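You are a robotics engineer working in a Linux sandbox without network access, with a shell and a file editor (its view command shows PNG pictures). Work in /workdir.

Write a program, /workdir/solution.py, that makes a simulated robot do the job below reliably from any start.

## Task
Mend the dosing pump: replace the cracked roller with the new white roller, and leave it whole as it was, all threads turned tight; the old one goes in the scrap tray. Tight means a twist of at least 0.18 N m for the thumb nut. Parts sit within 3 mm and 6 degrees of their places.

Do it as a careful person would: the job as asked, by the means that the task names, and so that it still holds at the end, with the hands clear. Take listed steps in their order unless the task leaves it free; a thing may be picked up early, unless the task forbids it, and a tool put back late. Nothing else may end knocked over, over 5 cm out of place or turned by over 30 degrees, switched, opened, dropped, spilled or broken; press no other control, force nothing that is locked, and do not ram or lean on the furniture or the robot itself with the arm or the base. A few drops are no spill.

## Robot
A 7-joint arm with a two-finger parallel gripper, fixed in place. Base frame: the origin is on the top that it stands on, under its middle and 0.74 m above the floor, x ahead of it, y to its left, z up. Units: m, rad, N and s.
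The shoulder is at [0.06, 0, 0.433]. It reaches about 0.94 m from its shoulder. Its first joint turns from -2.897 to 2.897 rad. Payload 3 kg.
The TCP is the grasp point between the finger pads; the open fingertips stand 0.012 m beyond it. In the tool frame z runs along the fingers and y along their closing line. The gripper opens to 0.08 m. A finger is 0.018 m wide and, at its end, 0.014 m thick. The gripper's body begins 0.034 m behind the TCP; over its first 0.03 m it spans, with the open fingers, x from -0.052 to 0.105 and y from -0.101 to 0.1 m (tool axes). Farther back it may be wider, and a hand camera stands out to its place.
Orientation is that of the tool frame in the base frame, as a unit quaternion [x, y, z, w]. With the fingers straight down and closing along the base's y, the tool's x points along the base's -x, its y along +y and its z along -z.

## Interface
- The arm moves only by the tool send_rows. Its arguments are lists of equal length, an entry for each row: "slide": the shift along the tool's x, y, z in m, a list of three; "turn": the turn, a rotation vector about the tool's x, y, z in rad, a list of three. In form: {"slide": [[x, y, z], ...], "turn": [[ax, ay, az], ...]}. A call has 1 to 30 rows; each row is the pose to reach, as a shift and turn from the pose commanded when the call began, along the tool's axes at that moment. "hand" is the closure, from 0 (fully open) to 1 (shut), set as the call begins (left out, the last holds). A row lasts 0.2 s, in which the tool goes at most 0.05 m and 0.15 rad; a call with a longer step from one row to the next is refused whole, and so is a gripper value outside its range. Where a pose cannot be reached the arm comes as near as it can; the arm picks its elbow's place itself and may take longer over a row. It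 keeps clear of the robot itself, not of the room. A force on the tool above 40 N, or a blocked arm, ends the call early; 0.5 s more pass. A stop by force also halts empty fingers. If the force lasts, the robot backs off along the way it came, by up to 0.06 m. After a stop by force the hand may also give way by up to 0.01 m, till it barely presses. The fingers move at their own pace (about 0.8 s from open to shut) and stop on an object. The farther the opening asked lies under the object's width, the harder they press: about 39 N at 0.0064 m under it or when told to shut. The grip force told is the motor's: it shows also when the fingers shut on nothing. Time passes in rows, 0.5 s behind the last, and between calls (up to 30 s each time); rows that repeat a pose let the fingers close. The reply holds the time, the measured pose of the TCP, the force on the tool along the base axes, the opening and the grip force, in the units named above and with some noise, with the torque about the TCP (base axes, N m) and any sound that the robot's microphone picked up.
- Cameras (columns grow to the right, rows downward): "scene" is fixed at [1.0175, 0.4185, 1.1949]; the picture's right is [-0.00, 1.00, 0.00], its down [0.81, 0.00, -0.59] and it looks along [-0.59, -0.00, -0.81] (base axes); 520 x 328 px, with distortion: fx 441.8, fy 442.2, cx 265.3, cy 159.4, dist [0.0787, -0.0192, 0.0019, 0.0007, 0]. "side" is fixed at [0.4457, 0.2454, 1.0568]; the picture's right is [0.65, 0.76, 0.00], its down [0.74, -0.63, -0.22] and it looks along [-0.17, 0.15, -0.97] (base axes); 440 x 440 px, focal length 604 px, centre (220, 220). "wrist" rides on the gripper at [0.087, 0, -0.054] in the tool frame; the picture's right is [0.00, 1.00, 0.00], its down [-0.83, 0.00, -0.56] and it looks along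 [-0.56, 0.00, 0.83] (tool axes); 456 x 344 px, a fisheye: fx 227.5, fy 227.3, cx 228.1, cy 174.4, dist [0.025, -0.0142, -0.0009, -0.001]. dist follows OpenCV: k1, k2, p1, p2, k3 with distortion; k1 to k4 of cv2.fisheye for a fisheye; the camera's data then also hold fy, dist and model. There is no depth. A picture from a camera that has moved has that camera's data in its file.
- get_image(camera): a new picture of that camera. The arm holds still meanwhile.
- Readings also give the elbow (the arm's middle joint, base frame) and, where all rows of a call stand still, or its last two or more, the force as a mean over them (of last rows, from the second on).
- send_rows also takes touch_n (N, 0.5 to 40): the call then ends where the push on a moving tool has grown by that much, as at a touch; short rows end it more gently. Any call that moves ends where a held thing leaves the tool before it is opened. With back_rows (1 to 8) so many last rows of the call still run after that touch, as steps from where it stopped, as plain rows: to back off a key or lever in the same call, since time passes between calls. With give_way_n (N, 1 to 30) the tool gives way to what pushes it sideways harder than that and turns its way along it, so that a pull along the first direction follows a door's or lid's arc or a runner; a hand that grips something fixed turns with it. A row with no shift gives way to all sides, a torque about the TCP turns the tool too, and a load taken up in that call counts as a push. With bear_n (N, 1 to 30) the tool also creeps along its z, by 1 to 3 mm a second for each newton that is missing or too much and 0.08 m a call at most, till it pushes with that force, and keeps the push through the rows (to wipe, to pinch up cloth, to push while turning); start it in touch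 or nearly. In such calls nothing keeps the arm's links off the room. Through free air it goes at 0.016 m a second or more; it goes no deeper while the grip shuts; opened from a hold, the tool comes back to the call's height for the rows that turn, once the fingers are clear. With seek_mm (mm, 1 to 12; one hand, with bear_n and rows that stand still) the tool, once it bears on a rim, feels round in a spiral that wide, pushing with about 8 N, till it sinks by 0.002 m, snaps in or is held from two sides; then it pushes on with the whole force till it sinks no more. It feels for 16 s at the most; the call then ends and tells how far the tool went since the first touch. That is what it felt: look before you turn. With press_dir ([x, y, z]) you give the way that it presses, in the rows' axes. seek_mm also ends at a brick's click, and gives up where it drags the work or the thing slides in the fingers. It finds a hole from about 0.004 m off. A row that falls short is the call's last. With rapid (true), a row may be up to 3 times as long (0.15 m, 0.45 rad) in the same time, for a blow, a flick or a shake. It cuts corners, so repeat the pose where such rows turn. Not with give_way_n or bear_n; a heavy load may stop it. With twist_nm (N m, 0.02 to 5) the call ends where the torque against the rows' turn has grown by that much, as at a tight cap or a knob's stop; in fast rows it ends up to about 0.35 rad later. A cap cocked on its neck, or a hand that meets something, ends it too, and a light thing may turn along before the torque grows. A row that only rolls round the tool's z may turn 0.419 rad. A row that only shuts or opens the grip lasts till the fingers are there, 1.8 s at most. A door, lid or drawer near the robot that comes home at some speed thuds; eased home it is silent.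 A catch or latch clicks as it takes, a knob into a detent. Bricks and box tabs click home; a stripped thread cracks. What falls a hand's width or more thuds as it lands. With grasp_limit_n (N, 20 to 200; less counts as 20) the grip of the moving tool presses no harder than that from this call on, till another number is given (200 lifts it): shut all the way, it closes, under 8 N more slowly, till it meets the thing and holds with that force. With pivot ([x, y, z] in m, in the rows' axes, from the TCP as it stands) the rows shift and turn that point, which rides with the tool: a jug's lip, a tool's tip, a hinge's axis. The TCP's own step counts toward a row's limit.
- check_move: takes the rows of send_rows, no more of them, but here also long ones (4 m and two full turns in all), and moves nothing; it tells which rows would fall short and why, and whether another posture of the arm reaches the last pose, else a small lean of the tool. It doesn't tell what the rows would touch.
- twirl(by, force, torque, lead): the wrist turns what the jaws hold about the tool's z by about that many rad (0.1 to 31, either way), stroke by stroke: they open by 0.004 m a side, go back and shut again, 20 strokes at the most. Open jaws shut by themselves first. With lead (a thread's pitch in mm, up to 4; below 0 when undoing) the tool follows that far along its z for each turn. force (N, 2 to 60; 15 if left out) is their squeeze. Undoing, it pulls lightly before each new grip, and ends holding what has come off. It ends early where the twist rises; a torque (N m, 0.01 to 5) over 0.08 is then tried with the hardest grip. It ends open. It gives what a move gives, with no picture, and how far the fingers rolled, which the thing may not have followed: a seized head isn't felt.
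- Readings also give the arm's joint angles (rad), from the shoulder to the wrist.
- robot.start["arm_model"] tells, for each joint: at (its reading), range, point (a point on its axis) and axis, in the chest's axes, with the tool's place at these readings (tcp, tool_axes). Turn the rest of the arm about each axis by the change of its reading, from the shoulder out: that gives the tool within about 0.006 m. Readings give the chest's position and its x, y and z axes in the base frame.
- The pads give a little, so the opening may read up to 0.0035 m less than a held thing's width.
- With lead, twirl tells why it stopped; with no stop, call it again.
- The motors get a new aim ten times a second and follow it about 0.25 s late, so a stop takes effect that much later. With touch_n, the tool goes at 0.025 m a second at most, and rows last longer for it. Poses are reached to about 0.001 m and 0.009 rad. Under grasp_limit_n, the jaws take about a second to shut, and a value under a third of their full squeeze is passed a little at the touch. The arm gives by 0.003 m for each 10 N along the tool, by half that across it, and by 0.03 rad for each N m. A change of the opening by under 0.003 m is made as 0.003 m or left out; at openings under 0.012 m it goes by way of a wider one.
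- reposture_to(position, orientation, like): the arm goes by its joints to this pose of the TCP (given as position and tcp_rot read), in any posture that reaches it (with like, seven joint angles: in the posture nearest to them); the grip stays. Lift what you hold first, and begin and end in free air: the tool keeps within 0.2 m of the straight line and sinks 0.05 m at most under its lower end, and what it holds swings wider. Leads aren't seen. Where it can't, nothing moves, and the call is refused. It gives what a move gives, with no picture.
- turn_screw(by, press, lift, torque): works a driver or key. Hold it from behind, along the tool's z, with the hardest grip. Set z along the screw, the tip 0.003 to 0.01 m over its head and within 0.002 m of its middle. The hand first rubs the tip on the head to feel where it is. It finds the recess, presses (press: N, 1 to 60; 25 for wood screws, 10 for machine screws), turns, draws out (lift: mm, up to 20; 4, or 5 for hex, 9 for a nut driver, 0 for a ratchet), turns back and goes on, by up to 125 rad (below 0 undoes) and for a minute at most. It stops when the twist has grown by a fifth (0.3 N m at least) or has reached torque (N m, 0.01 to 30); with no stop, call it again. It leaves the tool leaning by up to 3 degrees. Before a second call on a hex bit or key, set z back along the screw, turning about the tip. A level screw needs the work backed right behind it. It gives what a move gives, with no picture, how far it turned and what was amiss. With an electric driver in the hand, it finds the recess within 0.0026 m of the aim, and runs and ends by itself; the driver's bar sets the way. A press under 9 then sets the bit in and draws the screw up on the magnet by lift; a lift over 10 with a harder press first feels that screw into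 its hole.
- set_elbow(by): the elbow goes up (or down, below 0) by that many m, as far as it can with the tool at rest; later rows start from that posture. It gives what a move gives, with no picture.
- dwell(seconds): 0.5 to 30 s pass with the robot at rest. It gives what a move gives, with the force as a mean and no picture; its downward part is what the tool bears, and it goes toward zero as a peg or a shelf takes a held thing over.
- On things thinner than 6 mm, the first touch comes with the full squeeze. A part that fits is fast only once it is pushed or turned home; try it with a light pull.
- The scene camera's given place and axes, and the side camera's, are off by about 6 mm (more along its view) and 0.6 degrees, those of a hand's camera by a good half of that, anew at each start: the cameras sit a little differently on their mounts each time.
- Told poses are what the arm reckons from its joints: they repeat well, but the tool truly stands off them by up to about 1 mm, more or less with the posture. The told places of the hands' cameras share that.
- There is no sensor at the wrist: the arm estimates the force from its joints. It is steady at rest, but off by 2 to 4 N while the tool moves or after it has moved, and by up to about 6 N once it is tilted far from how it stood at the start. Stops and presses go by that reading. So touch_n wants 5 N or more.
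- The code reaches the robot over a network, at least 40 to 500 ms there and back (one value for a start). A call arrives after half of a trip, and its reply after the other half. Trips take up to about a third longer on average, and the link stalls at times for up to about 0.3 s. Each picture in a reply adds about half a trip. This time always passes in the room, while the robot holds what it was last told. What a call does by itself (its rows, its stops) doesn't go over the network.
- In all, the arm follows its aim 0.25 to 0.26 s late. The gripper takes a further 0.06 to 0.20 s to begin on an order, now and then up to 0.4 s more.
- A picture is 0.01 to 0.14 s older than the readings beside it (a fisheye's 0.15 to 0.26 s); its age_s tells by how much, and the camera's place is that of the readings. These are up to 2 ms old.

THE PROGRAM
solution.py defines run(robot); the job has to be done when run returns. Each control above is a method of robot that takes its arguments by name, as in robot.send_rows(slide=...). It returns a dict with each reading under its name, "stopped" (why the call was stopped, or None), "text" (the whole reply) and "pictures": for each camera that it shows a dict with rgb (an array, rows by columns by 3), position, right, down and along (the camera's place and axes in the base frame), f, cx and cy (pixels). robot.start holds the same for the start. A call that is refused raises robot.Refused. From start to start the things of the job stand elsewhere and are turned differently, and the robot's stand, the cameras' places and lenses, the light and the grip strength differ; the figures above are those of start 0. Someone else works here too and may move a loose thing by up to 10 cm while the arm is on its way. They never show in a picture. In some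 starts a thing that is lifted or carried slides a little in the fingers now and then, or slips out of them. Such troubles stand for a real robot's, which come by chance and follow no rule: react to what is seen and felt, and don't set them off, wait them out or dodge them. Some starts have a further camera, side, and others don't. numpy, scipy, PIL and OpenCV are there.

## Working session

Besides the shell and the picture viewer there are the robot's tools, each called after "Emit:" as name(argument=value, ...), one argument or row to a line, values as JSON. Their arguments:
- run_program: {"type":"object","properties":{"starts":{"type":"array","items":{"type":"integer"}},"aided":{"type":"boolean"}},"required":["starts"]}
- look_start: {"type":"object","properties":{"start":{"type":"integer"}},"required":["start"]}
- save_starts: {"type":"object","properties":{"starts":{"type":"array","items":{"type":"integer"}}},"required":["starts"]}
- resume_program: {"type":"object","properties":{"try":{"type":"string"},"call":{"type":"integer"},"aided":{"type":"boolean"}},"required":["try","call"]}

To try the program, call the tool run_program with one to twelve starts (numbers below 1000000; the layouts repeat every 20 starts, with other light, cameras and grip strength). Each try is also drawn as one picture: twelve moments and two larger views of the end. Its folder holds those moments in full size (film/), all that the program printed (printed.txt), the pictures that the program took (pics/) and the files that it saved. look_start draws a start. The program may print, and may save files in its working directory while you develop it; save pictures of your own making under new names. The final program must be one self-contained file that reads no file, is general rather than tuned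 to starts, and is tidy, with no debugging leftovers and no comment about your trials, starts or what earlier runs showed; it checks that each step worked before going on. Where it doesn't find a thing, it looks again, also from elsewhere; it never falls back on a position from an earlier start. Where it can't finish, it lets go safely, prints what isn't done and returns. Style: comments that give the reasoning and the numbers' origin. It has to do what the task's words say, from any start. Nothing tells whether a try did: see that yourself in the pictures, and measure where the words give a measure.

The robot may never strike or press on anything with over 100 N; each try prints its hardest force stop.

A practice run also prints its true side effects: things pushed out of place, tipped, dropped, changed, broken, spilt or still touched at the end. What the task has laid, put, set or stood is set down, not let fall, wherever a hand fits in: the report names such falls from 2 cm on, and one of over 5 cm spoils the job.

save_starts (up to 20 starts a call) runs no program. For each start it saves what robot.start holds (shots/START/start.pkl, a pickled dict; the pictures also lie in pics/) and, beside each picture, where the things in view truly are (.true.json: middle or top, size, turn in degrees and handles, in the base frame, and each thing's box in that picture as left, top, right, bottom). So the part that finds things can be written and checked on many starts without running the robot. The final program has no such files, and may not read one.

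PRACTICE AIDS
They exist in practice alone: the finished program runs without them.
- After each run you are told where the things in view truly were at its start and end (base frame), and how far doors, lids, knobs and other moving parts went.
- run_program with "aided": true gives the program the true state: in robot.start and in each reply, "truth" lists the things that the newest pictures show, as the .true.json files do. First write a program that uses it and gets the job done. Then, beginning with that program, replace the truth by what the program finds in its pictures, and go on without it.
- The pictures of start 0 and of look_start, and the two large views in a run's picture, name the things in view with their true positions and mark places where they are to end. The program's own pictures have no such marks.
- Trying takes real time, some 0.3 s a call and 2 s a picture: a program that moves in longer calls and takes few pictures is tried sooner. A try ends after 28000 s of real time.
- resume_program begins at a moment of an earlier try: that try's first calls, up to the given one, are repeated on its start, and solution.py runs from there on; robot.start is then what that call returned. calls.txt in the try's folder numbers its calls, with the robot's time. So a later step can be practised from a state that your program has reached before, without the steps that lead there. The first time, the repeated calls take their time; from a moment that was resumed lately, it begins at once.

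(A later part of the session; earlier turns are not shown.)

```bash
cd /workdir && cat dev/build.sh && wc -l src/*.py && cat src/00_head.py src/10_geometry.py src/20_parts.py
```

```text
#!/bin/bash
cd /workdir; cat src/*.py > solution.py; [ "$1" = final ] || cat dev/wrap.py >> solution.py; python -m py_compile solution.py && wc -l solution.py
    8 src/00_head.py
  157 src/10_geometry.py
  105 src/20_parts.py
  292 src/30_vision.py
  173 src/40_arm.py
  614 src/50_job.py
 1349 total
"""Mends the dosing pump: swaps its cracked roller for the new white one.

The pump is found in the pictures, and the wrist camera is calibrated on it. The thumb nuts, the
cover and the roller spider come off and are set down on bare table; the cracked roller goes into
the scrap tray; the new roller, the spider, the cover and the nuts go on, and each nut is turned
until its twist is felt. Every loose thing is looked at afresh just before it is handled, and again
in the fingers before it is fitted.
"""
from collections import namedtuple
from contextlib import suppress
from functools import cached_property, partial

import cv2
import numpy as np
from scipy.spatial.transform import Rotation

MM = 0.001
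UP = np.array([0.0, 0.0, 1.0])
TURNS = np.linspace(0, 2 * np.pi, 40, endpoint=False)
RING = np.c_[np.cos(TURNS), np.sin(TURNS), 0 * TURNS]


# ------------------------------------------------------------------ geometry

class Pose:
    """A rigid frame. Calling it maps points out of the frame, local() maps them into it."""

    def __init__(self, p=(0, 0, 0), R=np.eye(3)):
        self.p, self.R = np.array(p, float), np.array(R, float)

    def __call__(self, points):
        return np.asarray(points) @ self.R.T + self.p

    def __mul__(self, other):
        return Pose(self(other.p), self.R @ other.R)

    def local(self, points):
        return (np.asarray(points) - self.p) @ self.R

    def inv(self):
        return Pose(-self.p @ self.R, self.R.T)

    def nudged(self, step):
        """Moved by a shift and a rotation vector (six numbers) in its own axes."""
        return self * Pose(step[:3], Rotation.from_rotvec(step[3:]).as_matrix())

    def step_to(self, other):
        """The six numbers that nudge this frame into the other."""
        return np.r_[self.local(other.p), Rotation.from_matrix(self.R.T @ other.R).as_rotvec()]

    def shifted(self, by):
        return Pose(self.p + by, self.R)

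    def at_height(self, z):
        return Pose([*self.p[:2], z], self.R)

    @property
    def yaw(self):
        """Taken from the y axis, which stays level on a tool that leans."""
        return np.arctan2(-self.R[0, 1], self.R[1, 1])


def turned(axis, angle):
    return Pose(R=Rotation.from_euler(axis, angle).as_matrix())


def wrapped(angle, period=2 * np.pi):
    return (angle + period / 2) % period - period / 2


def table_grid(middle, half, step):
    steps = np.arange(-half, half + step / 2, step)
    return np.stack(np.meshgrid(middle[0] + steps, middle[1] + steps, [0.0]), -1).reshape(-1, 3)


# Everything is modelled by upright cylinders and boxes. tone is the colour class (None: it only
# hides what is behind it); edges names the outlines worth measuring: top, sides and bottom.
Solid = namedtuple("Solid", "frame half round tone edges")
Body = namedtuple("Body", "solids pose")


def box(hx, hy, z0, z1, tone=None, edges="", at=(0, 0), yaw=0.0):
    """Half sizes, heights and place in mm."""
    frame = Pose(MM * np.array([*at, (z0 + z1) / 2])) * turned("z", yaw)
    return Solid(frame, MM * np.array([hx, hy, (z1 - z0) / 2]), False, tone, edges)


def cylinder(radius, z0, z1, tone=None, edges="", at=(0, 0)):
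    return box(radius, radius, z0, z1, tone, edges, at)._replace(round=True)


def placed(solids, pose):
    return [solid._replace(frame=pose * solid.frame) for solid in solids]


def cast(eye, rays, body, shrink=0.0):
    """For each ray from the eye: at which multiple of it the body is met, and which solid."""
    depth, which = np.full(len(rays), np.inf), np.full(len(rays), -1)
    for i, solid in enumerate(body.solids):
        frame, half = body.pose * solid.frame, np.maximum(solid.half - shrink, 0)
        o, d = frame.local(eye), (rays @ frame.R).T + 1e-12
        near, far = 0.0, depth
        if solid.round:
            a, b = d[0] ** 2 + d[1] ** 2, o[0] * d[0] + o[1] * d[1]
            root = np.sqrt(np.maximum(b * b - a * (o[0] ** 2 + o[1] ** 2 - half[0] ** 2), 0))
            near, far = np.maximum((-b - root) / a, near), np.minimum((root - b) / a, far)
        for k in (2,) if solid.round else (0, 1, 2):
            t0, t1 = (-half[k] - o[k]) / d[k], (half[k] - o[k]) / d[k]
            near, far = np.maximum(near, np.minimum(t0, t1)), np.minimum(far, np.maximum(t0, t1))
        hit = near < far
        depth[hit], which[hit] = near[hit], i
    return depth, which


def clearance(points, bodies):
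    """Each point's distance from the nearest of the bodies, negative inside one."""
    least = np.full(len(points), np.inf)
    for body in bodies:
        for solid in body.solids:
            x, y, z = np.abs((body.pose * solid.frame).local(points)).T
            hx, hy, hz = solid.half
            out = np.array([np.hypot(x, y) - hx, z - hz] if solid.round else [x - hx, y - hy, z - hz])
            gap = np.linalg.norm(np.maximum(out, 0), axis=0) + np.minimum(out.max(0), 0)
            least = np.minimum(least, gap)
    return least


def corners(solids):
    signs = np.array([(x, y, z) for x in (-1, 1) for y in (-1, 1) for z in (-1, 1)])
    return np.vstack([solid.frame(signs * solid.half) for solid in solids])


def skin(solids, spacing=7 * MM):
    """Points all over the solids' surfaces."""
    points = []
    for solid in solids:
        grid = np.meshgrid(*[np.linspace(-1, 1, int(2 * half / spacing) + 2) for half in solid.half])
        cube = np.stack(grid, -1).reshape(-1, 3)
        cube = cube[np.abs(cube).max(1) == 1]
        if solid.round:
            cube[:, :2] *= (np.abs(cube[:, :2]).max(1) / (np.hypot(*cube[:, :2].T) + 1e-12))[:, None]
        points.append(solid.frame(cube * solid.half))
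    return np.vstack(points)


def outline(body, eye):
    """Points on the body's edges as seen from the eye, and the edges' directions, in its frame."""
    points, tangents = [], []
    line = np.linspace(-0.8, 0.8, 14)[:, None]
    for solid in body.solids:
        runs = []
        for z in [z for z, name in ((UP, "t"), (-UP, "b")) if name in solid.edges]:
            if solid.round:
                runs.append((RING + z, np.cross(UP, RING)))
            else:
                runs += [(o + z + line * np.cross(UP, o), np.cross(UP, o)) for o in RING[::10]]
        if "s" in solid.edges:  # where the lines of sight graze a cylinder
            x, y, _ = (body.pose * solid.frame).local(eye)
            spread = np.arccos(min(solid.half[0] / np.hypot(x, y), 1))
            runs += [([np.cos(a), np.sin(a), 0] + line * UP, UP)
                     for a in np.arctan2(y, x) + np.array([-spread, spread])]
        for run, tangent in runs:
            points.append(solid.frame(run * solid.half))
            tangents.append(np.broadcast_to(tangent, run.shape) @ solid.frame.R.T)
    return np.vstack(points), np.vstack(tangents)


# ------------------------------------------------------------------ the things of the job
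# Sizes are those of this make of pump, in mm. The pump's frame lies on the table under the shaft,
# x along the studs and y away from the tube clamps. A loose thing's frame is the middle of its foot.

STUDS = [(-66, 0), (66, 0)]
PIN_ANGLES = np.radians([90, 210, 330])
PINS = [(24 * np.cos(a), 24 * np.sin(a)) for a in PIN_ANGLES]

HOUSING = [
    box(77.7, 54.7, 0, 47.7, "white", "t"),  # up to its rounded edge
    box(75, 52, 47, 51, "white"),
    box(101, 14, 0, 8),  # the lugs that bolt it down
    cylinder(49.7, 51.2, 55, "blue", "b"),
    cylinder(48, 55, 68.2, "blue", "t"),
    cylinder(40.9, 55, 68.3, None, "t"),  # the well that the rollers run in
    cylinder(3, 60, 100),  # shaft
    *[cylinder(3, 60, 94, at=pin) for pin in PINS],
    *[cylinder(7.6, 51.2, 106.7, "blue", "tsb", stud) for stud in STUDS],
    *[cylinder(3, 106.7, 125, at=stud) for stud in STUDS],
    *[box(5.8, 4, 50, 68.2, "blue", "t", (x, -54.1)) for x in (-16, 16)],
    *[box(3.5, 15, 60, 67, at=(x, -54)) for x in (-16, 16)],  # tube ends
]

# tone: the colour to look for; mark: the height (m) of the patch that shows it; period: the turn
# after which it looks the same (0: round); top, width: of what the fingers take hold of, in m;
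# falls: the tilts at which it can come to rest, each with its period, in degrees; tilt: its own.
Kind = namedtuple("Kind", "solids tone mark period top width falls tilt", defaults=(0, 0, (), 0))

NUT = Kind([
    cylinder(13.3, 6.5, 16, "black", "tsb"),
    cylinder(8, 0, 6.5, "black"),
    cylinder(3.5, 15, 16.1),
], "black", 0.012, 0, 0.016, 0.027, [(45, 360), (90, 360), (180, 10)])
COVER = Kind([
    cylinder(14.7, 43.2, 58, "blue", "tsb"),  # knob
    cylinder(47.3, 0, 42.2),  # clear
    *[cylinder(10.1, 37.8, 42, "blue", "tb", stud) for stud in STUDS],
    *[cylinder(4, 41, 42.1, None, "t", stud) for stud in STUDS],
    *[box(10, 10.1, 37.8, 42, "blue", at=(x, 0)) for x in (-56, 56)],
], "blue", 0.052, np.pi, 0.058, 0.030)
SPIDER = Kind([
    cylinder(10.8, 0, 18, "black", "tsb"),
    cylinder(4, 17, 18.1, None, "t"),
    *[cylinder(7.7, 0, 5.2, "black", "tb", pin) for pin in PINS],
    *[cylinder(4, 4, 5.3, None, "t", pin) for pin in PINS],
    *[box(6, 3.5, 0, 5.2, "black", at=0.6 * np.array(pin), yaw=a) for pin, a in zip(PINS, PIN_ANGLES)],
], "black", 0.007, 2 * np.pi / 3, 0.0205, 0.022)
NEW_ROLLER, OLD_ROLLER = (Kind([
    cylinder(10, 0, 26, tone, "tsb"),
    cylinder(4, -0.1, 26.1, None, "tb"),
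], tone, 0.013, 0, 0.026, 0.020, [(90, 180)]) for tone in ("white", "brown"))
TRAY = Kind([
    box(55, 45, 0, 4, "red"),
    *[box(2, 45, 0, 22, "red", "t", (x, 0)) for x in (-53, 53)],
    *[box(55, 2, 0, 22, "red", "t", (0, y)) for y in (-43, 43)],
], "red", 0.011, np.pi)

# The leaflet is an A3 card that leans back by 28 degrees from its foot line, on a prop like it.
LEANING = turned("x", np.radians(90 - 28))
LEAFLET = placed([box(210, 149, -2, 0, "white", "t", (0, 149)), box(210, 100, -150, -2, at=(0, 100))], LEANING)

NUT_SEATS = [Pose(MM * np.array([*stud, 111])) for stud in STUDS]
COVER_SEAT = Pose([0, 0, 0.069])
SPIDER_SEAT = Pose([0, 0, 0.086])
ROLLER_SEATS = [Pose(MM * np.array([*pin, 60])) for pin in PINS]
SHUT_PUMP = Kind([
    *HOUSING,
    *placed(COVER.solids, COVER_SEAT),
    *placed(NUT.solids, NUT_SEATS[0]),
    *placed(NUT.solids, NUT_SEATS[1]),
], "blue", 0.121, np.pi)

STAND = Body([box(172, 172, 0, 100, at=(10, 35)), cylinder(40, 100, 1000, at=(-115, 165))], Pose())  # with mast
CAMERA_AND_WRIST = [  # in the tool frame
    *placed([box(14.5, 12, -12, 12)], Pose([0.092, 0, -0.066]) * turned("y", -0.59)),
    box(32, 8, -98, -72, at=(52, 0)),
    cylinder(45, -220, -107),
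]


def radius_of(kind):
    return np.abs(corners(kind.solids)[:, :2]).max()


def toppled(kind, tilt, period):
    """A nut or roller that has tipped toward its frame's x. It is taken as low as the fingertips
    allow, and is at most 27 mm wide either way."""
    solids = placed(kind.solids, turned("y", tilt))
    x, _, z = skin(solids, MM).T
    solids = placed(solids, Pose([-(x.min() + x.max()) / 2, 0, -z.min()]))
    return Kind(solids, kind.tone, np.ptp(z) / 2, period, 0.0165, 0.027, tilt=tilt)


def hand_solids(opening):
    """The fingers and the gripper's body, in the tool frame."""
    pad = opening / 2 / MM
    return [
        *[box(9, 7, -8, 10.5, at=(0, side * (pad + 7))) for side in (-1, 1)],
        *[box(11, 14, -36, -8, at=(0, side * (pad + 18))) for side in (-1, 1)],
        box(19, 101, -60, -34),
        box(23, 101, -107, -60),
        box(16, 16, -80, -44, at=(-36, 0)),
    ]
```

```bash
cd /workdir && cat src/30_vision.py
```

```text
# ------------------------------------------------------------------ seeing

def ramp(value, low, high):
    return np.clip((value - low) / (high - low), 0, 1)


class View:
    """One picture with its camera. known lists the bodies that may hide what is looked for."""

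    def __init__(self, picture, mount=Pose(), known=()):
        self.rgb = np.asarray(picture["rgb"], np.float32)
        self.size = np.array(self.rgb.shape[1::-1])
        axes = np.array([picture["right"], picture["down"], picture["along"]]).T
        self.told = Pose(picture["position"], Rotation.from_matrix(axes).as_matrix())
        self.camera = self.told * mount
        self.focal = np.array([picture["f"], picture.get("fy", picture["f"])])
        self.centre = np.array([picture["cx"], picture["cy"]])
        self.dist = np.array(picture.get("dist", np.zeros(5)), float)
        self.fisheye = picture.get("model") == "fisheye"
        self.known = list(known)

    def learn(self, body):
        self.known.append(body)
        vars(self).pop("unexplained", None)

    def project(self, points, camera=None):
        q, k = (camera or self.camera).local(points), self.dist
        off_axis = np.hypot(q[..., 0], q[..., 1]) + 1e-12
        angle = np.arctan2(off_axis, q[..., 2])
        if self.fisheye:
            radius = angle * np.polyval([*k[3::-1], 1], np.minimum(angle, 1.4) ** 2)
        else:  # the tangential terms stay under a pixel, and these cameras only give first guesses
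            flat = np.tan(np.minimum(angle, 1.0))
            radius = flat * np.polyval([k[1], k[0], 1], flat ** 2)
        return q[..., :2] * (radius / off_axis)[..., None] * self.focal + self.centre

    def rays(self, pixels):
        flat = ((np.reshape(pixels, (-1, 1, 2)) - self.centre) / self.focal).astype(float)
        undistort = cv2.fisheye.undistortPoints if self.fisheye else cv2.undistortPoints
        flat = undistort(flat, np.eye(3), self.dist)[:, 0]
        return np.c_[flat, np.ones(len(flat))] @ self.camera.R.T

    def on_plane(self, pixels, height):
        rays = self.rays(pixels)
        return self.camera.p + rays * (height - self.camera.p[2]) / np.minimum(rays[:, 2:], -1e-3)

    def shows(self, pixels, border=0):
        inside = ((pixels >= border) & (pixels <= self.size - 1 - border)).all(-1)
        # The fisheye's image circle ends a little beyond 1 rad off its axis.
        return inside & (np.linalg.norm((pixels - self.centre) / self.focal, axis=-1) < 1.0)

    def depth_of(self, bodies, rays, shrink):
        return np.min([np.full(len(rays), np.inf)]
                      + [cast(self.camera.p, rays, body, shrink)[0] for body in bodies], axis=0)

    @cached_property
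    def tones(self):
        """How well each pixel fits each colour class, 0 to 1. Colours are taken as log ratios to
        the green table top, which cancels exposure, colour cast and most of a shadow."""
        smooth = np.log(cv2.GaussianBlur(self.rgb, (0, 0), 0.7) + 4)
        r, g, b = smooth.transpose(2, 0, 1)
        green = (g - (r + b) / 2 > 0.06) & (np.abs(b - r) < 0.45) & (g - b < 0.4) & (g > np.log(45))
        table = np.median(smooth[green], 0) if green.mean() > 0.03 else np.log([115, 135, 117])
        r, g, b = (smooth - table).transpose(2, 0, 1)
        brightest = np.maximum(np.maximum(r, g), b)
        lit = ramp(brightest, -1.9, -1.5)  # darker pixels have no hue to speak of
        blue = ramp(b - r + brightest / 4, 0.2, 0.4) * lit
        red = ramp(r + b - 2 * g, 0.45, 0.7) * ramp(r - g, 0.4, 0.55) * lit
        brown = ramp(g - b, 0.35, 0.6) * ramp(r - g, 0.25, 0.4) * (1 - red) * lit
        grey = (1 - blue) * (1 - red) * (1 - brown)
        # A shadow on the table is dark but stays green; black plastic in a glare is pale but isn't green.
        black = ramp(6 * np.clip((r + b) / 2 - g, -0.12, 0.12) - brightest, 0.65, 0.95) * grey
        # Gloss makes the table paler and brighter, but gradually: a white thing stands out from it.
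        pale, sheen = np.maximum(r, (r + b) / 2) - g, 0
        for _ in range(4):
            bare = (np.abs(pale - sheen) < 0.06).astype(float)
            sheen, light = (cv2.blur(bare * x, (41, 41)) / (cv2.blur(bare, (41, 41)) + 0.03) for x in (pale, g))
        white = ramp(pale - sheen + 0.1 * ramp(g - light, 0.2, 0.45), 0.05, 0.11) * ramp(brightest, -1.1, -0.7) * grey
        tones = dict(blue=blue, red=red, brown=brown, black=black, white=white)
        return dict(tones, table=np.maximum(1 - sum(tones.values()), 0))

    @cached_property
    def unexplained(self):
        """The pixels that show none of the known bodies, reckoned at half the resolution."""
        pixels = np.dstack(np.meshgrid(*[np.arange(0.5, n, 2) for n in self.size]))
        bare = np.isinf(self.depth_of(self.known, self.rays(pixels), -3 * MM)).reshape(pixels.shape[:2])
        return np.kron(bare & self.shows(pixels), np.ones((2, 2), bool))[:self.size[1], :self.size[0]]

    def sample(self, image, pixels):
        at = np.clip(np.round(pixels), 0, self.size - 1).astype(int)
        return image[at[..., 1], at[..., 0]]

    def fill(self, kind, pose):
        """0 to 1: how well each round top face of a thing at that pose shows its colour, at the least."""
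        ring = 0.75 * RING + np.cos(kind.tilt) * UP
        points = [solid.frame(ring * solid.half) for solid in kind.solids if solid.tone and solid.edges]
        return self.sample(self.tones[kind.tone], self.project(pose(points))).mean(1).min()


def share(views, tone, points):
    """For each row of points: how much of it the views show in that tone, 0.5 if they don't show it."""
    fitting, count = 0.05, 0.1
    for view in views:
        pixels = view.project(points)
        seen = view.shows(pixels) & view.sample(view.unexplained, pixels)
        fitting, count = fitting + (seen * view.sample(view.tones[tone], pixels)).sum(-1), count + seen.sum(-1)
    return fitting / count


class Patch:
    """The part of a picture round a thing's supposed place, to compare drawings of it with."""

    def __init__(self, view, kind, pose):
        self.view, self.kind = view, kind
        extent = view.project(pose(corners([solid for solid in kind.solids if solid.tone])))
        low, high = extent.min(0), extent.max(0)
        margin = 0.2 * (high - low).max() + 3
        step = max(1, round(np.sqrt(np.prod(high - low + 2 * margin) / 3000)))
        grid = np.dstack(np.meshgrid(*[np.arange(int(a - margin), b + margin, step) for a, b in zip(low, high)]))
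        self.shape, pixels = grid.shape[:2], grid.reshape(-1, 2)
        self.rays = view.rays(pixels)
        self.screen = np.where(view.shows(pixels), view.depth_of(view.known, self.rays, -1.5 * MM), 0)
        self.tones = {solid.tone: view.sample(view.tones[solid.tone], pixels) for solid in kind.solids if solid.tone}

    def likeness(self, pose):
        """0 to 1: the thing's colours are where they should be, and end where it does."""
        depth, which = cast(self.view.camera.p, self.rays, Body(self.kind.solids, pose))
        seen, drawn = depth <= self.screen, which >= 0
        drawn_tone = np.array([solid.tone or "" for solid in self.kind.solids] + [""])[which]
        shares = [(values[seen & (drawn_tone == tone)].sum() + 0.1) / ((seen & (drawn_tone == tone)).sum() + 1)
                  for tone, values in self.tones.items()]
        toned = drawn_tone != ""
        away = cv2.distanceTransform((~toned).reshape(self.shape).astype(np.uint8), cv2.DIST_L2, 3).ravel()
        rim = ramp(away, 0.8, 2.5) * (away < 4) * (seen & ~drawn)  # the nearest pixels are blurred
        spill = (self.tones[self.kind.tone] @ rim + 0.5) / (rim.sum() + 1)
        in_sight = min(1, (seen & toned).sum() / (0.6 * toned.sum() + 1))
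        return np.prod(shares) ** (1 / len(shares)) * (1 - spill) * in_sight


def climb(views, kind, pose):
    """Slides and turns a drawing on the table till it matches the views best: (likeness, pose)."""
    def likeness(pose):
        return np.mean([patch.likeness(pose) for patch in patches])

    patches = [Patch(view, kind, pose) for view in views]
    best, reach = likeness(pose), radius_of(kind)
    for step in reach / np.array([5, 10, 20, 40]):
        moves = [Pose(sign * step * axis) for axis in np.eye(3)[:2] for sign in (-1, 1)]
        moves += [turned("z", sign * step / reach) for sign in (-1, 1) if kind.period]
        for _ in range(5):
            tries = [Pose(pose.p + move.p, move.R @ pose.R) for move in moves]
            scores = [likeness(other) for other in tries]
            if max(scores) <= best:
                break
            best, pose = max(scores), tries[int(np.argmax(scores))]
    return best, pose


def blob_guesses(view, kind):
    """For each blob of the kind's colour and of a likely size, the poses that it might stand for."""
    mask = (view.tones[kind.tone] > 0.5) & view.unexplained
    mask = cv2.morphologyEx(mask.astype(np.uint8), cv2.MORPH_OPEN, np.ones((3, 3)))
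    _, _, stats, middles = cv2.connectedComponentsWithStats(mask, connectivity=4)
    for area, middle in zip(stats[1:, cv2.CC_STAT_AREA], middles[1:]):
        place = Pose(view.on_plane(middle, kind.mark)[0]).at_height(0)
        frame = np.ptp(view.project(place(corners(kind.solids))), axis=0).prod()
        if 0.006 * frame < area < 2 * frame:
            yield [place * turned("z", yaw) for yaw in np.arange(0, kind.period or 0.1, np.radians(15))]


def matches(view, kind):
    """Where on the table a thing of this kind may stand: (likeness, pose), the best first."""
    found = []
    for guesses in blob_guesses(view, kind):
        if np.linalg.norm(guesses[0].p) < 1.2:  # beyond that it is nothing the arm could meet
            patch = Patch(view, kind, guesses[0])
            score, pose = max(((patch.likeness(guess), guess) for guess in guesses), key=lambda pair: pair[0])
            found.append((score, pose))
    found.sort(key=lambda pair: -pair[0])
    found = [climb([view], kind, pose) for score, pose in found[:4] if score > 0.1]
    return sorted(found, key=lambda pair: -pair[0])


def find_leaflet(views, near):
    """Tries all places round a point for white paper with bare table before it and on both sides."""
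    t = np.linspace(0, 1, 8)[:, None]
    foot = np.array([-0.19, 0, 0]) + t * [0.38, 0, 0]
    marks = [("white", LEANING(foot + [0, 0.01, 0])), ("table", foot - [0, 0.012, 0])]
    marks += [(tone, LEANING([side * x, 0.01, 0] + t * [0, 0.08, 0]))
              for tone, x in (("table", 0.225), ("white", 0.2)) for side in (-1, 1)]
    best, pose = 0.2, None
    for yaw in np.radians(np.arange(0, 360, 3)):
        places = table_grid(near, 0.45, 0.01)
        scores = np.ones(len(places))
        for tone, points in marks:
            scores = scores * share(views, tone, places[:, None] + turned("z", yaw)(points))
            places, scores = places[scores > best], scores[scores > best]
        if len(places):
            best, pose = scores.max(), Pose(places[scores.argmax()]) * turned("z", yaw)
    return pose and fit_pose(views, Body(LEAFLET, pose), ON_TABLE, (8, 6, 4, 3))[0]


Edges = namedtuple("Edges", "points pixels normals weights")


def in_sight(view, body, points):
    """Which of these points of the body are in the picture, and hidden neither by it nor by others."""
    rays = body.pose(points) - view.camera.p
    return (view.shows(view.project(body.pose(points)), 6) & (view.depth_of([body], rays, 0.2 * MM) > 1)
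            & (view.depth_of(view.known, rays, -1 * MM) > 1))


def across(along):
    return along[..., ::-1] * (1, -1) / (np.linalg.norm(along, axis=-1, keepdims=True) + 1e-12)


def find_edges(view, body, reach):
    """Looks across each visible edge of the body, reach pixels each way, for the step in colour."""
    points, tangents = outline(body, view.camera.p)
    pixels = view.project(body.pose(points))
    normals = across(view.project(body.pose(points + 1e-4 * tangents)) - pixels)
    along = across(normals)
    steps = np.arange(-reach - 1, reach + 1.01, 0.25)
    lines = pixels[:, None] + steps[:, None] * normals[:, None]
    colours = np.mean([cv2.remap(view.rgb, (lines + k * along[:, None]).astype(np.float32), None, cv2.INTER_CUBIC)
                       for k in (-1, 0, 1)], axis=0)
    slope = np.linalg.norm(colours[:, 6:] - colours[:, :-6], axis=2)
    left, mid, right, steps = slope[:, :-2], slope[:, 1:-1], slope[:, 2:], steps[4:-4]
    peaks = mid * (mid >= left) * (mid > right) * np.exp(-0.5 * (steps / reach) ** 2)
    at = np.arange(len(points)), peaks.argmax(1)
    bend = np.minimum(left[at] - 2 * mid[at] + right[at], -1e-6)
    offsets = steps[at[1]] + 0.125 * (left[at] - right[at]) / bend  # the peak of a parabola
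    seen = in_sight(view, body, points) & (peaks[at] > 8)  # the grain makes smaller steps
    return Edges(points[seen], (pixels + offsets[:, None] * normals)[seen], normals[seen],
                 np.minimum(mid[at] / 40, 1)[seen])


def fit(views, solids, unpack, spread, reaches):
    """Finds the numbers x, each expected within its spread of 0, that lay the solids' edges on those
    in the pictures. unpack(x) gives the body's pose and the cameras'. Also returns the share of
    edges that then agree in the worst picture."""
    def misses(x):
        pose, cameras = unpack(x)
        return [((view.project(pose(e.points), camera) - e.pixels) * e.normals).sum(1)
                for view, camera, e in zip(views, cameras, edges)]

    spread = np.asarray(spread) + 1e-9
    x = np.zeros(len(spread))
    for reach in reaches:
        pose, cameras = unpack(x)
        for view, camera in zip(views, cameras):
            view.camera = camera
        edges = [find_edges(view, Body(solids, pose), reach) for view in views]
        miss = np.hstack(misses(x))
        slopes = np.array([np.hstack(misses(x + step)) - miss for step in 1e-5 * np.eye(len(x))]).T / 1e-5
        change = np.zeros(len(x))
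        for _ in range(4):  # reweighted least squares: edges of other things count for little
            weights = np.concatenate([e.weights for e in edges]) / (1 + (4 * (miss + slopes @ change) / reach) ** 2)
            change = -np.linalg.solve(slopes.T * weights @ slopes + np.diag(spread ** -2),
                                      slopes.T @ (weights * miss) + x / spread ** 2)
        x = x + change
    return x, min((np.abs(miss) < 0.8).sum() / (len(miss) + 10) for miss in misses(x))


ON_TABLE = [0.005, 0.005, 0, 0, 0, 0.1]  # the spread for a thing that may only slide and turn


def fit_pose(views, body, spread, reaches=(4, 3, 2, 2, 1.5)):
    cameras = [view.camera for view in views]
    x, agreement = fit(views, body.solids, lambda x: (body.pose.nudged(x), cameras), spread, reaches)
    return body.pose.nudged(x), agreement


def find_held(view, kind, pose):
    """The pose of a thing in the fingers. The pads keep it upright and in their middle, which leaves
    a twist and a sinking; all of these are tried, in steps of about a pixel, for the clearest outline."""
    smooth = np.log(cv2.GaussianBlur(view.rgb, (0, 0), 0.7) + 10)  # so that dark edges count too
    slopes = np.stack(np.gradient(smooth, axis=(1, 0)), -1)
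    sinkings = MM * np.arange(-2, 5, 0.5)[:, None] * UP
    found = []
    for twist in np.arange(-0.4, 0.4, 0.5 * MM / radius_of(kind)):
        body = Body(kind.solids, pose * turned("z", twist))
        points, tangents = outline(body, view.camera.p)
        seen = in_sight(view, body, points)
        pixels, ahead = (view.project(body.pose(points + k * tangents)[seen] - sinkings[:, None]) for k in (0, 1e-4))
        steps = np.linalg.norm(view.sample(slopes, pixels) @ across(ahead - pixels)[..., None], axis=(2, 3))
        scores = np.minimum(steps, 0.1).mean(1)
        found.append((scores.max(), body.pose.shifted(-sinkings[scores.argmax()])))
    best = Body(kind.solids, max(found, key=lambda match: match[0])[1])
    return fit_pose([view], best, [0.3 * MM, 0.3 * MM, MM, 0, 0, 0.05], (1.5, 1.5))[0]
```

```bash
cd /workdir && cat src/40_arm.py
```

```text
# ------------------------------------------------------------------ moving

FIRM = 36  # N of squeeze. A pad that skids on a tight nut can jolt the arm by twice that.
GENTLE = 20  # the lightest grip


class Trouble(Exception):
    """The job can't go on."""


class Setback(Trouble):
    """Something went wrong that a new look and another try may mend."""


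def downward(point, heading, lean=0.0):
    """The tool pointing down; its camera trails the heading, and a lean above 0 raises the camera."""
    return Pose(point) * turned("z", heading) * turned("y", np.pi + lean)


def drawn_back(tool, rise):
    """The tool moved back along its own axis, till it is that much higher."""
    return tool.shifted(rise * tool.R[:, 2] / tool.R[2, 2])


class Arm:
    """Moves by poses in the base frame. Rows count from the pose last commanded: aim tracks that."""
    WIDEST = 0.08

    def __init__(self, robot):
        self.robot = robot
        self.read(robot.start)
        self.aim, self.shut = self.tool, False
        model = robot.start["arm_model"]
        shoulder, elbow, wrist = np.array(model["point"])[1::2]
        self.shoulder = robot.start["chest position"] + shoulder
        self.length = np.linalg.norm(elbow - shoulder) + np.linalg.norm(wrist - elbow)
        self.wrist = model["tool_axes"] @ (wrist - model["tcp"])  # in the tool frame
        self.roll_range = np.array(model["range"][-1])

    def read(self, reply):
        self.tool = Pose(reply["position"], Rotation.from_quat(reply["tcp_rot"]).as_matrix())
        self.twist, self.opening, self.roll = reply["torque"][2], reply["grip_width"], reply["joint angles"][-1]

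    # ---- reach

    def polar(self, point):
        """The point seen from above as a complex number, with the shoulder at 0."""
        return complex(*(point - self.shoulder)[:2])

    def point(self, polar, z):
        return np.array([self.shoulder[0] + polar.real, self.shoulder[1] + polar.imag, z])

    def headings(self, point):
        """The range of headings that the wrist allows there: its roll is bearing less heading."""
        return np.angle(self.polar(point)) - self.roll_range[::-1] + [0.25, -0.25]

    def heading(self, pose):
        middle = self.headings(pose.p).mean()
        return middle + wrapped(pose.yaw - middle)

    def eased(self, tool):
        """The nearest downward pose in which the arm is neither cramped nor stretched out."""
        out = self.polar(tool.p)
        point = self.point(out / abs(out) * np.clip(abs(out), 0.33, self.length + 0.04), tool.p[2])
        return downward(point, np.clip(self.heading(tool), *self.headings(point)))

    def may_reach(self, tool):
        """A quick sieve, by the wrist's roll and the arm's length, ahead of asking the robot."""
        x, y, z = tool.local(self.shoulder)
        span = np.hypot(np.hypot(x, y) - np.hypot(*self.wrist[:2]), z - self.wrist[2])
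        low, high = self.headings(tool.p)
        return low < self.heading(tool) < high and span < self.length - 8 * MM

    def forearm(self, tool):
        """The forearm's end, in the tool frame: a drum across the arm that stands out to its left.
        Low down, with the tool's axis passing near the shoulder, the arm twists out of its plane either way."""
        x, y, _ = tool.local(self.shoulder)
        sways = (0, -1.6, 1.6) if np.hypot(x, y) < 0.35 and tool.p[2] < 0.1 else (0,)
        joint = Pose([np.hypot(*self.wrist[:2]), 0, self.wrist[2]]) * turned("x", -np.pi / 2)
        return [placed([cylinder(65, -60, 140)], turned("z", np.arctan2(y, x) + sway) * joint)[0] for sway in sways]

    def reaches(self, *goals):
        return not self.robot.check_move(**self.rows(self.way(self.aim, goals, 0.3, 1.0))).get("would fall short")

    # ---- moves

    def way(self, start, goals, step=0.04, roll=0.1):
        """Rows through the goals. They go round the shoulder, and turn the way that the wrist can."""
        rows = []
        for goal in goals:
            a, b = self.polar(start.p), self.polar(goal.p)
            rise, swing = goal.p[2] - start.p[2], self.heading(goal) - self.heading(start)
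            tilt = Rotation.from_matrix((turned("z", swing).R @ start.R).T @ goal.R).as_rotvec()
            length = np.hypot(abs(np.log(b / a)) * max(abs(a), abs(b)), rise)
            count = int(max(length / step, (abs(swing) + np.linalg.norm(tilt)) / roll)) + 1
            rows += [Pose(self.point(a * (b / a) ** k, start.p[2] + k * rise),
                          turned("z", k * swing).R @ start.R @ Rotation.from_rotvec(k * tilt).as_matrix())
                     for k in np.arange(1, count + 1) / count]
            start = goal
        return rows

    def rows(self, poses):
        steps = np.array([self.aim.step_to(pose) for pose in poses])
        for last, turn in zip(steps[:, 3:], steps[1:, 3:]):
            if np.linalg.norm(turn - last) > np.pi:  # past half a circle, it is to go on the same way round
                turn *= 1 - 2 * np.pi / np.linalg.norm(turn)
        return dict(slide=steps[:, :3].tolist(), turn=steps[:, 3:].tolist())

    def send(self, poses, **options):
        """Runs the rows; tells whether they all ran."""
        for first in range(0, len(poses), 30):  # at 0.1 rad a row, a call's turn stays under half a circle
            batch = poses[first:first + 30]
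            reply = self.robot.send_rows(**self.rows(batch), **options)
            self.read(reply)
            if "row's line" in reply["text"]:  # after a touch the command lies there, as far as the tool got
                self.aim = min(self.way(self.aim, [self.aim, *batch], 0.2 * MM),
                               key=lambda pose: np.linalg.norm(pose.p - self.tool.p))
                return False
            if reply["stopped"] or "out of reach" in reply["text"] or "bear_n" in options:
                self.aim = self.tool
                return False
            self.aim = batch[-1]
        return True

    @property
    def empty(self):
        return self.opening < 0.012  # the thinnest part is 20 mm across

    def carry(self, poses, **options):
        done = self.send(poses, **options)
        if self.shut and self.empty:
            raise Setback("it slipped out of the fingers")
        return done

    def move(self, *goals, step=0.04):
        """Through free air."""
        if not self.carry(self.way(self.aim, goals, step)):
            raise Setback("the arm was stopped on its way")
        # Nothing pushes on the tool, so it stands at the command: this wears off errors in tracking it.
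        self.aim = self.aim.nudged(0.25 * self.aim.step_to(self.tool))

    def feel(self, height, step=1.5 * MM, force=6, axial=False):
        """Up or down to that height, ending at a touch; tells whether it went all the way."""
        rise = height - self.tool.p[2]
        goal = drawn_back(self.aim, rise) if axial else self.aim.shifted(rise * UP)
        return self.carry(self.way(self.aim, [goal], step), touch_n=force)

    def home_in(self, goal):
        """The joints stick by about half a millimetre, but alike on each way down from above."""
        for _ in range(3):
            miss = goal.p - self.tool.p
            if np.hypot(*miss[:2]) < 0.3 * MM and np.linalg.norm(self.tool.step_to(goal)[3:]) < 0.008:
                break
            aim = Pose(self.aim.p + miss, goal.R)
            self.carry(self.way(self.aim, [aim.shifted(6 * MM * UP)] * 2 + [aim], 4 * MM))

    def unwind(self):
        """Rolls the wrist well off its stops, near which a pose doesn't tell which way it is wound."""
        back = np.clip(self.roll, *(self.roll_range + [1.5, -1.5])) - self.roll
        self.send([self.aim * turned("z", back * k / 12) for k in range(1, 13)])

    def open(self, width):
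        self.shut = False
        self.send([self.aim], hand=max(1 - width / self.WIDEST, 0))

    def grip(self, force=FIRM):
        self.shut = True
        self.send([self.aim], hand=1.0, grasp_limit_n=force)

    def rest(self, seconds=0.6):
        self.read(self.robot.dwell(seconds=seconds))
```

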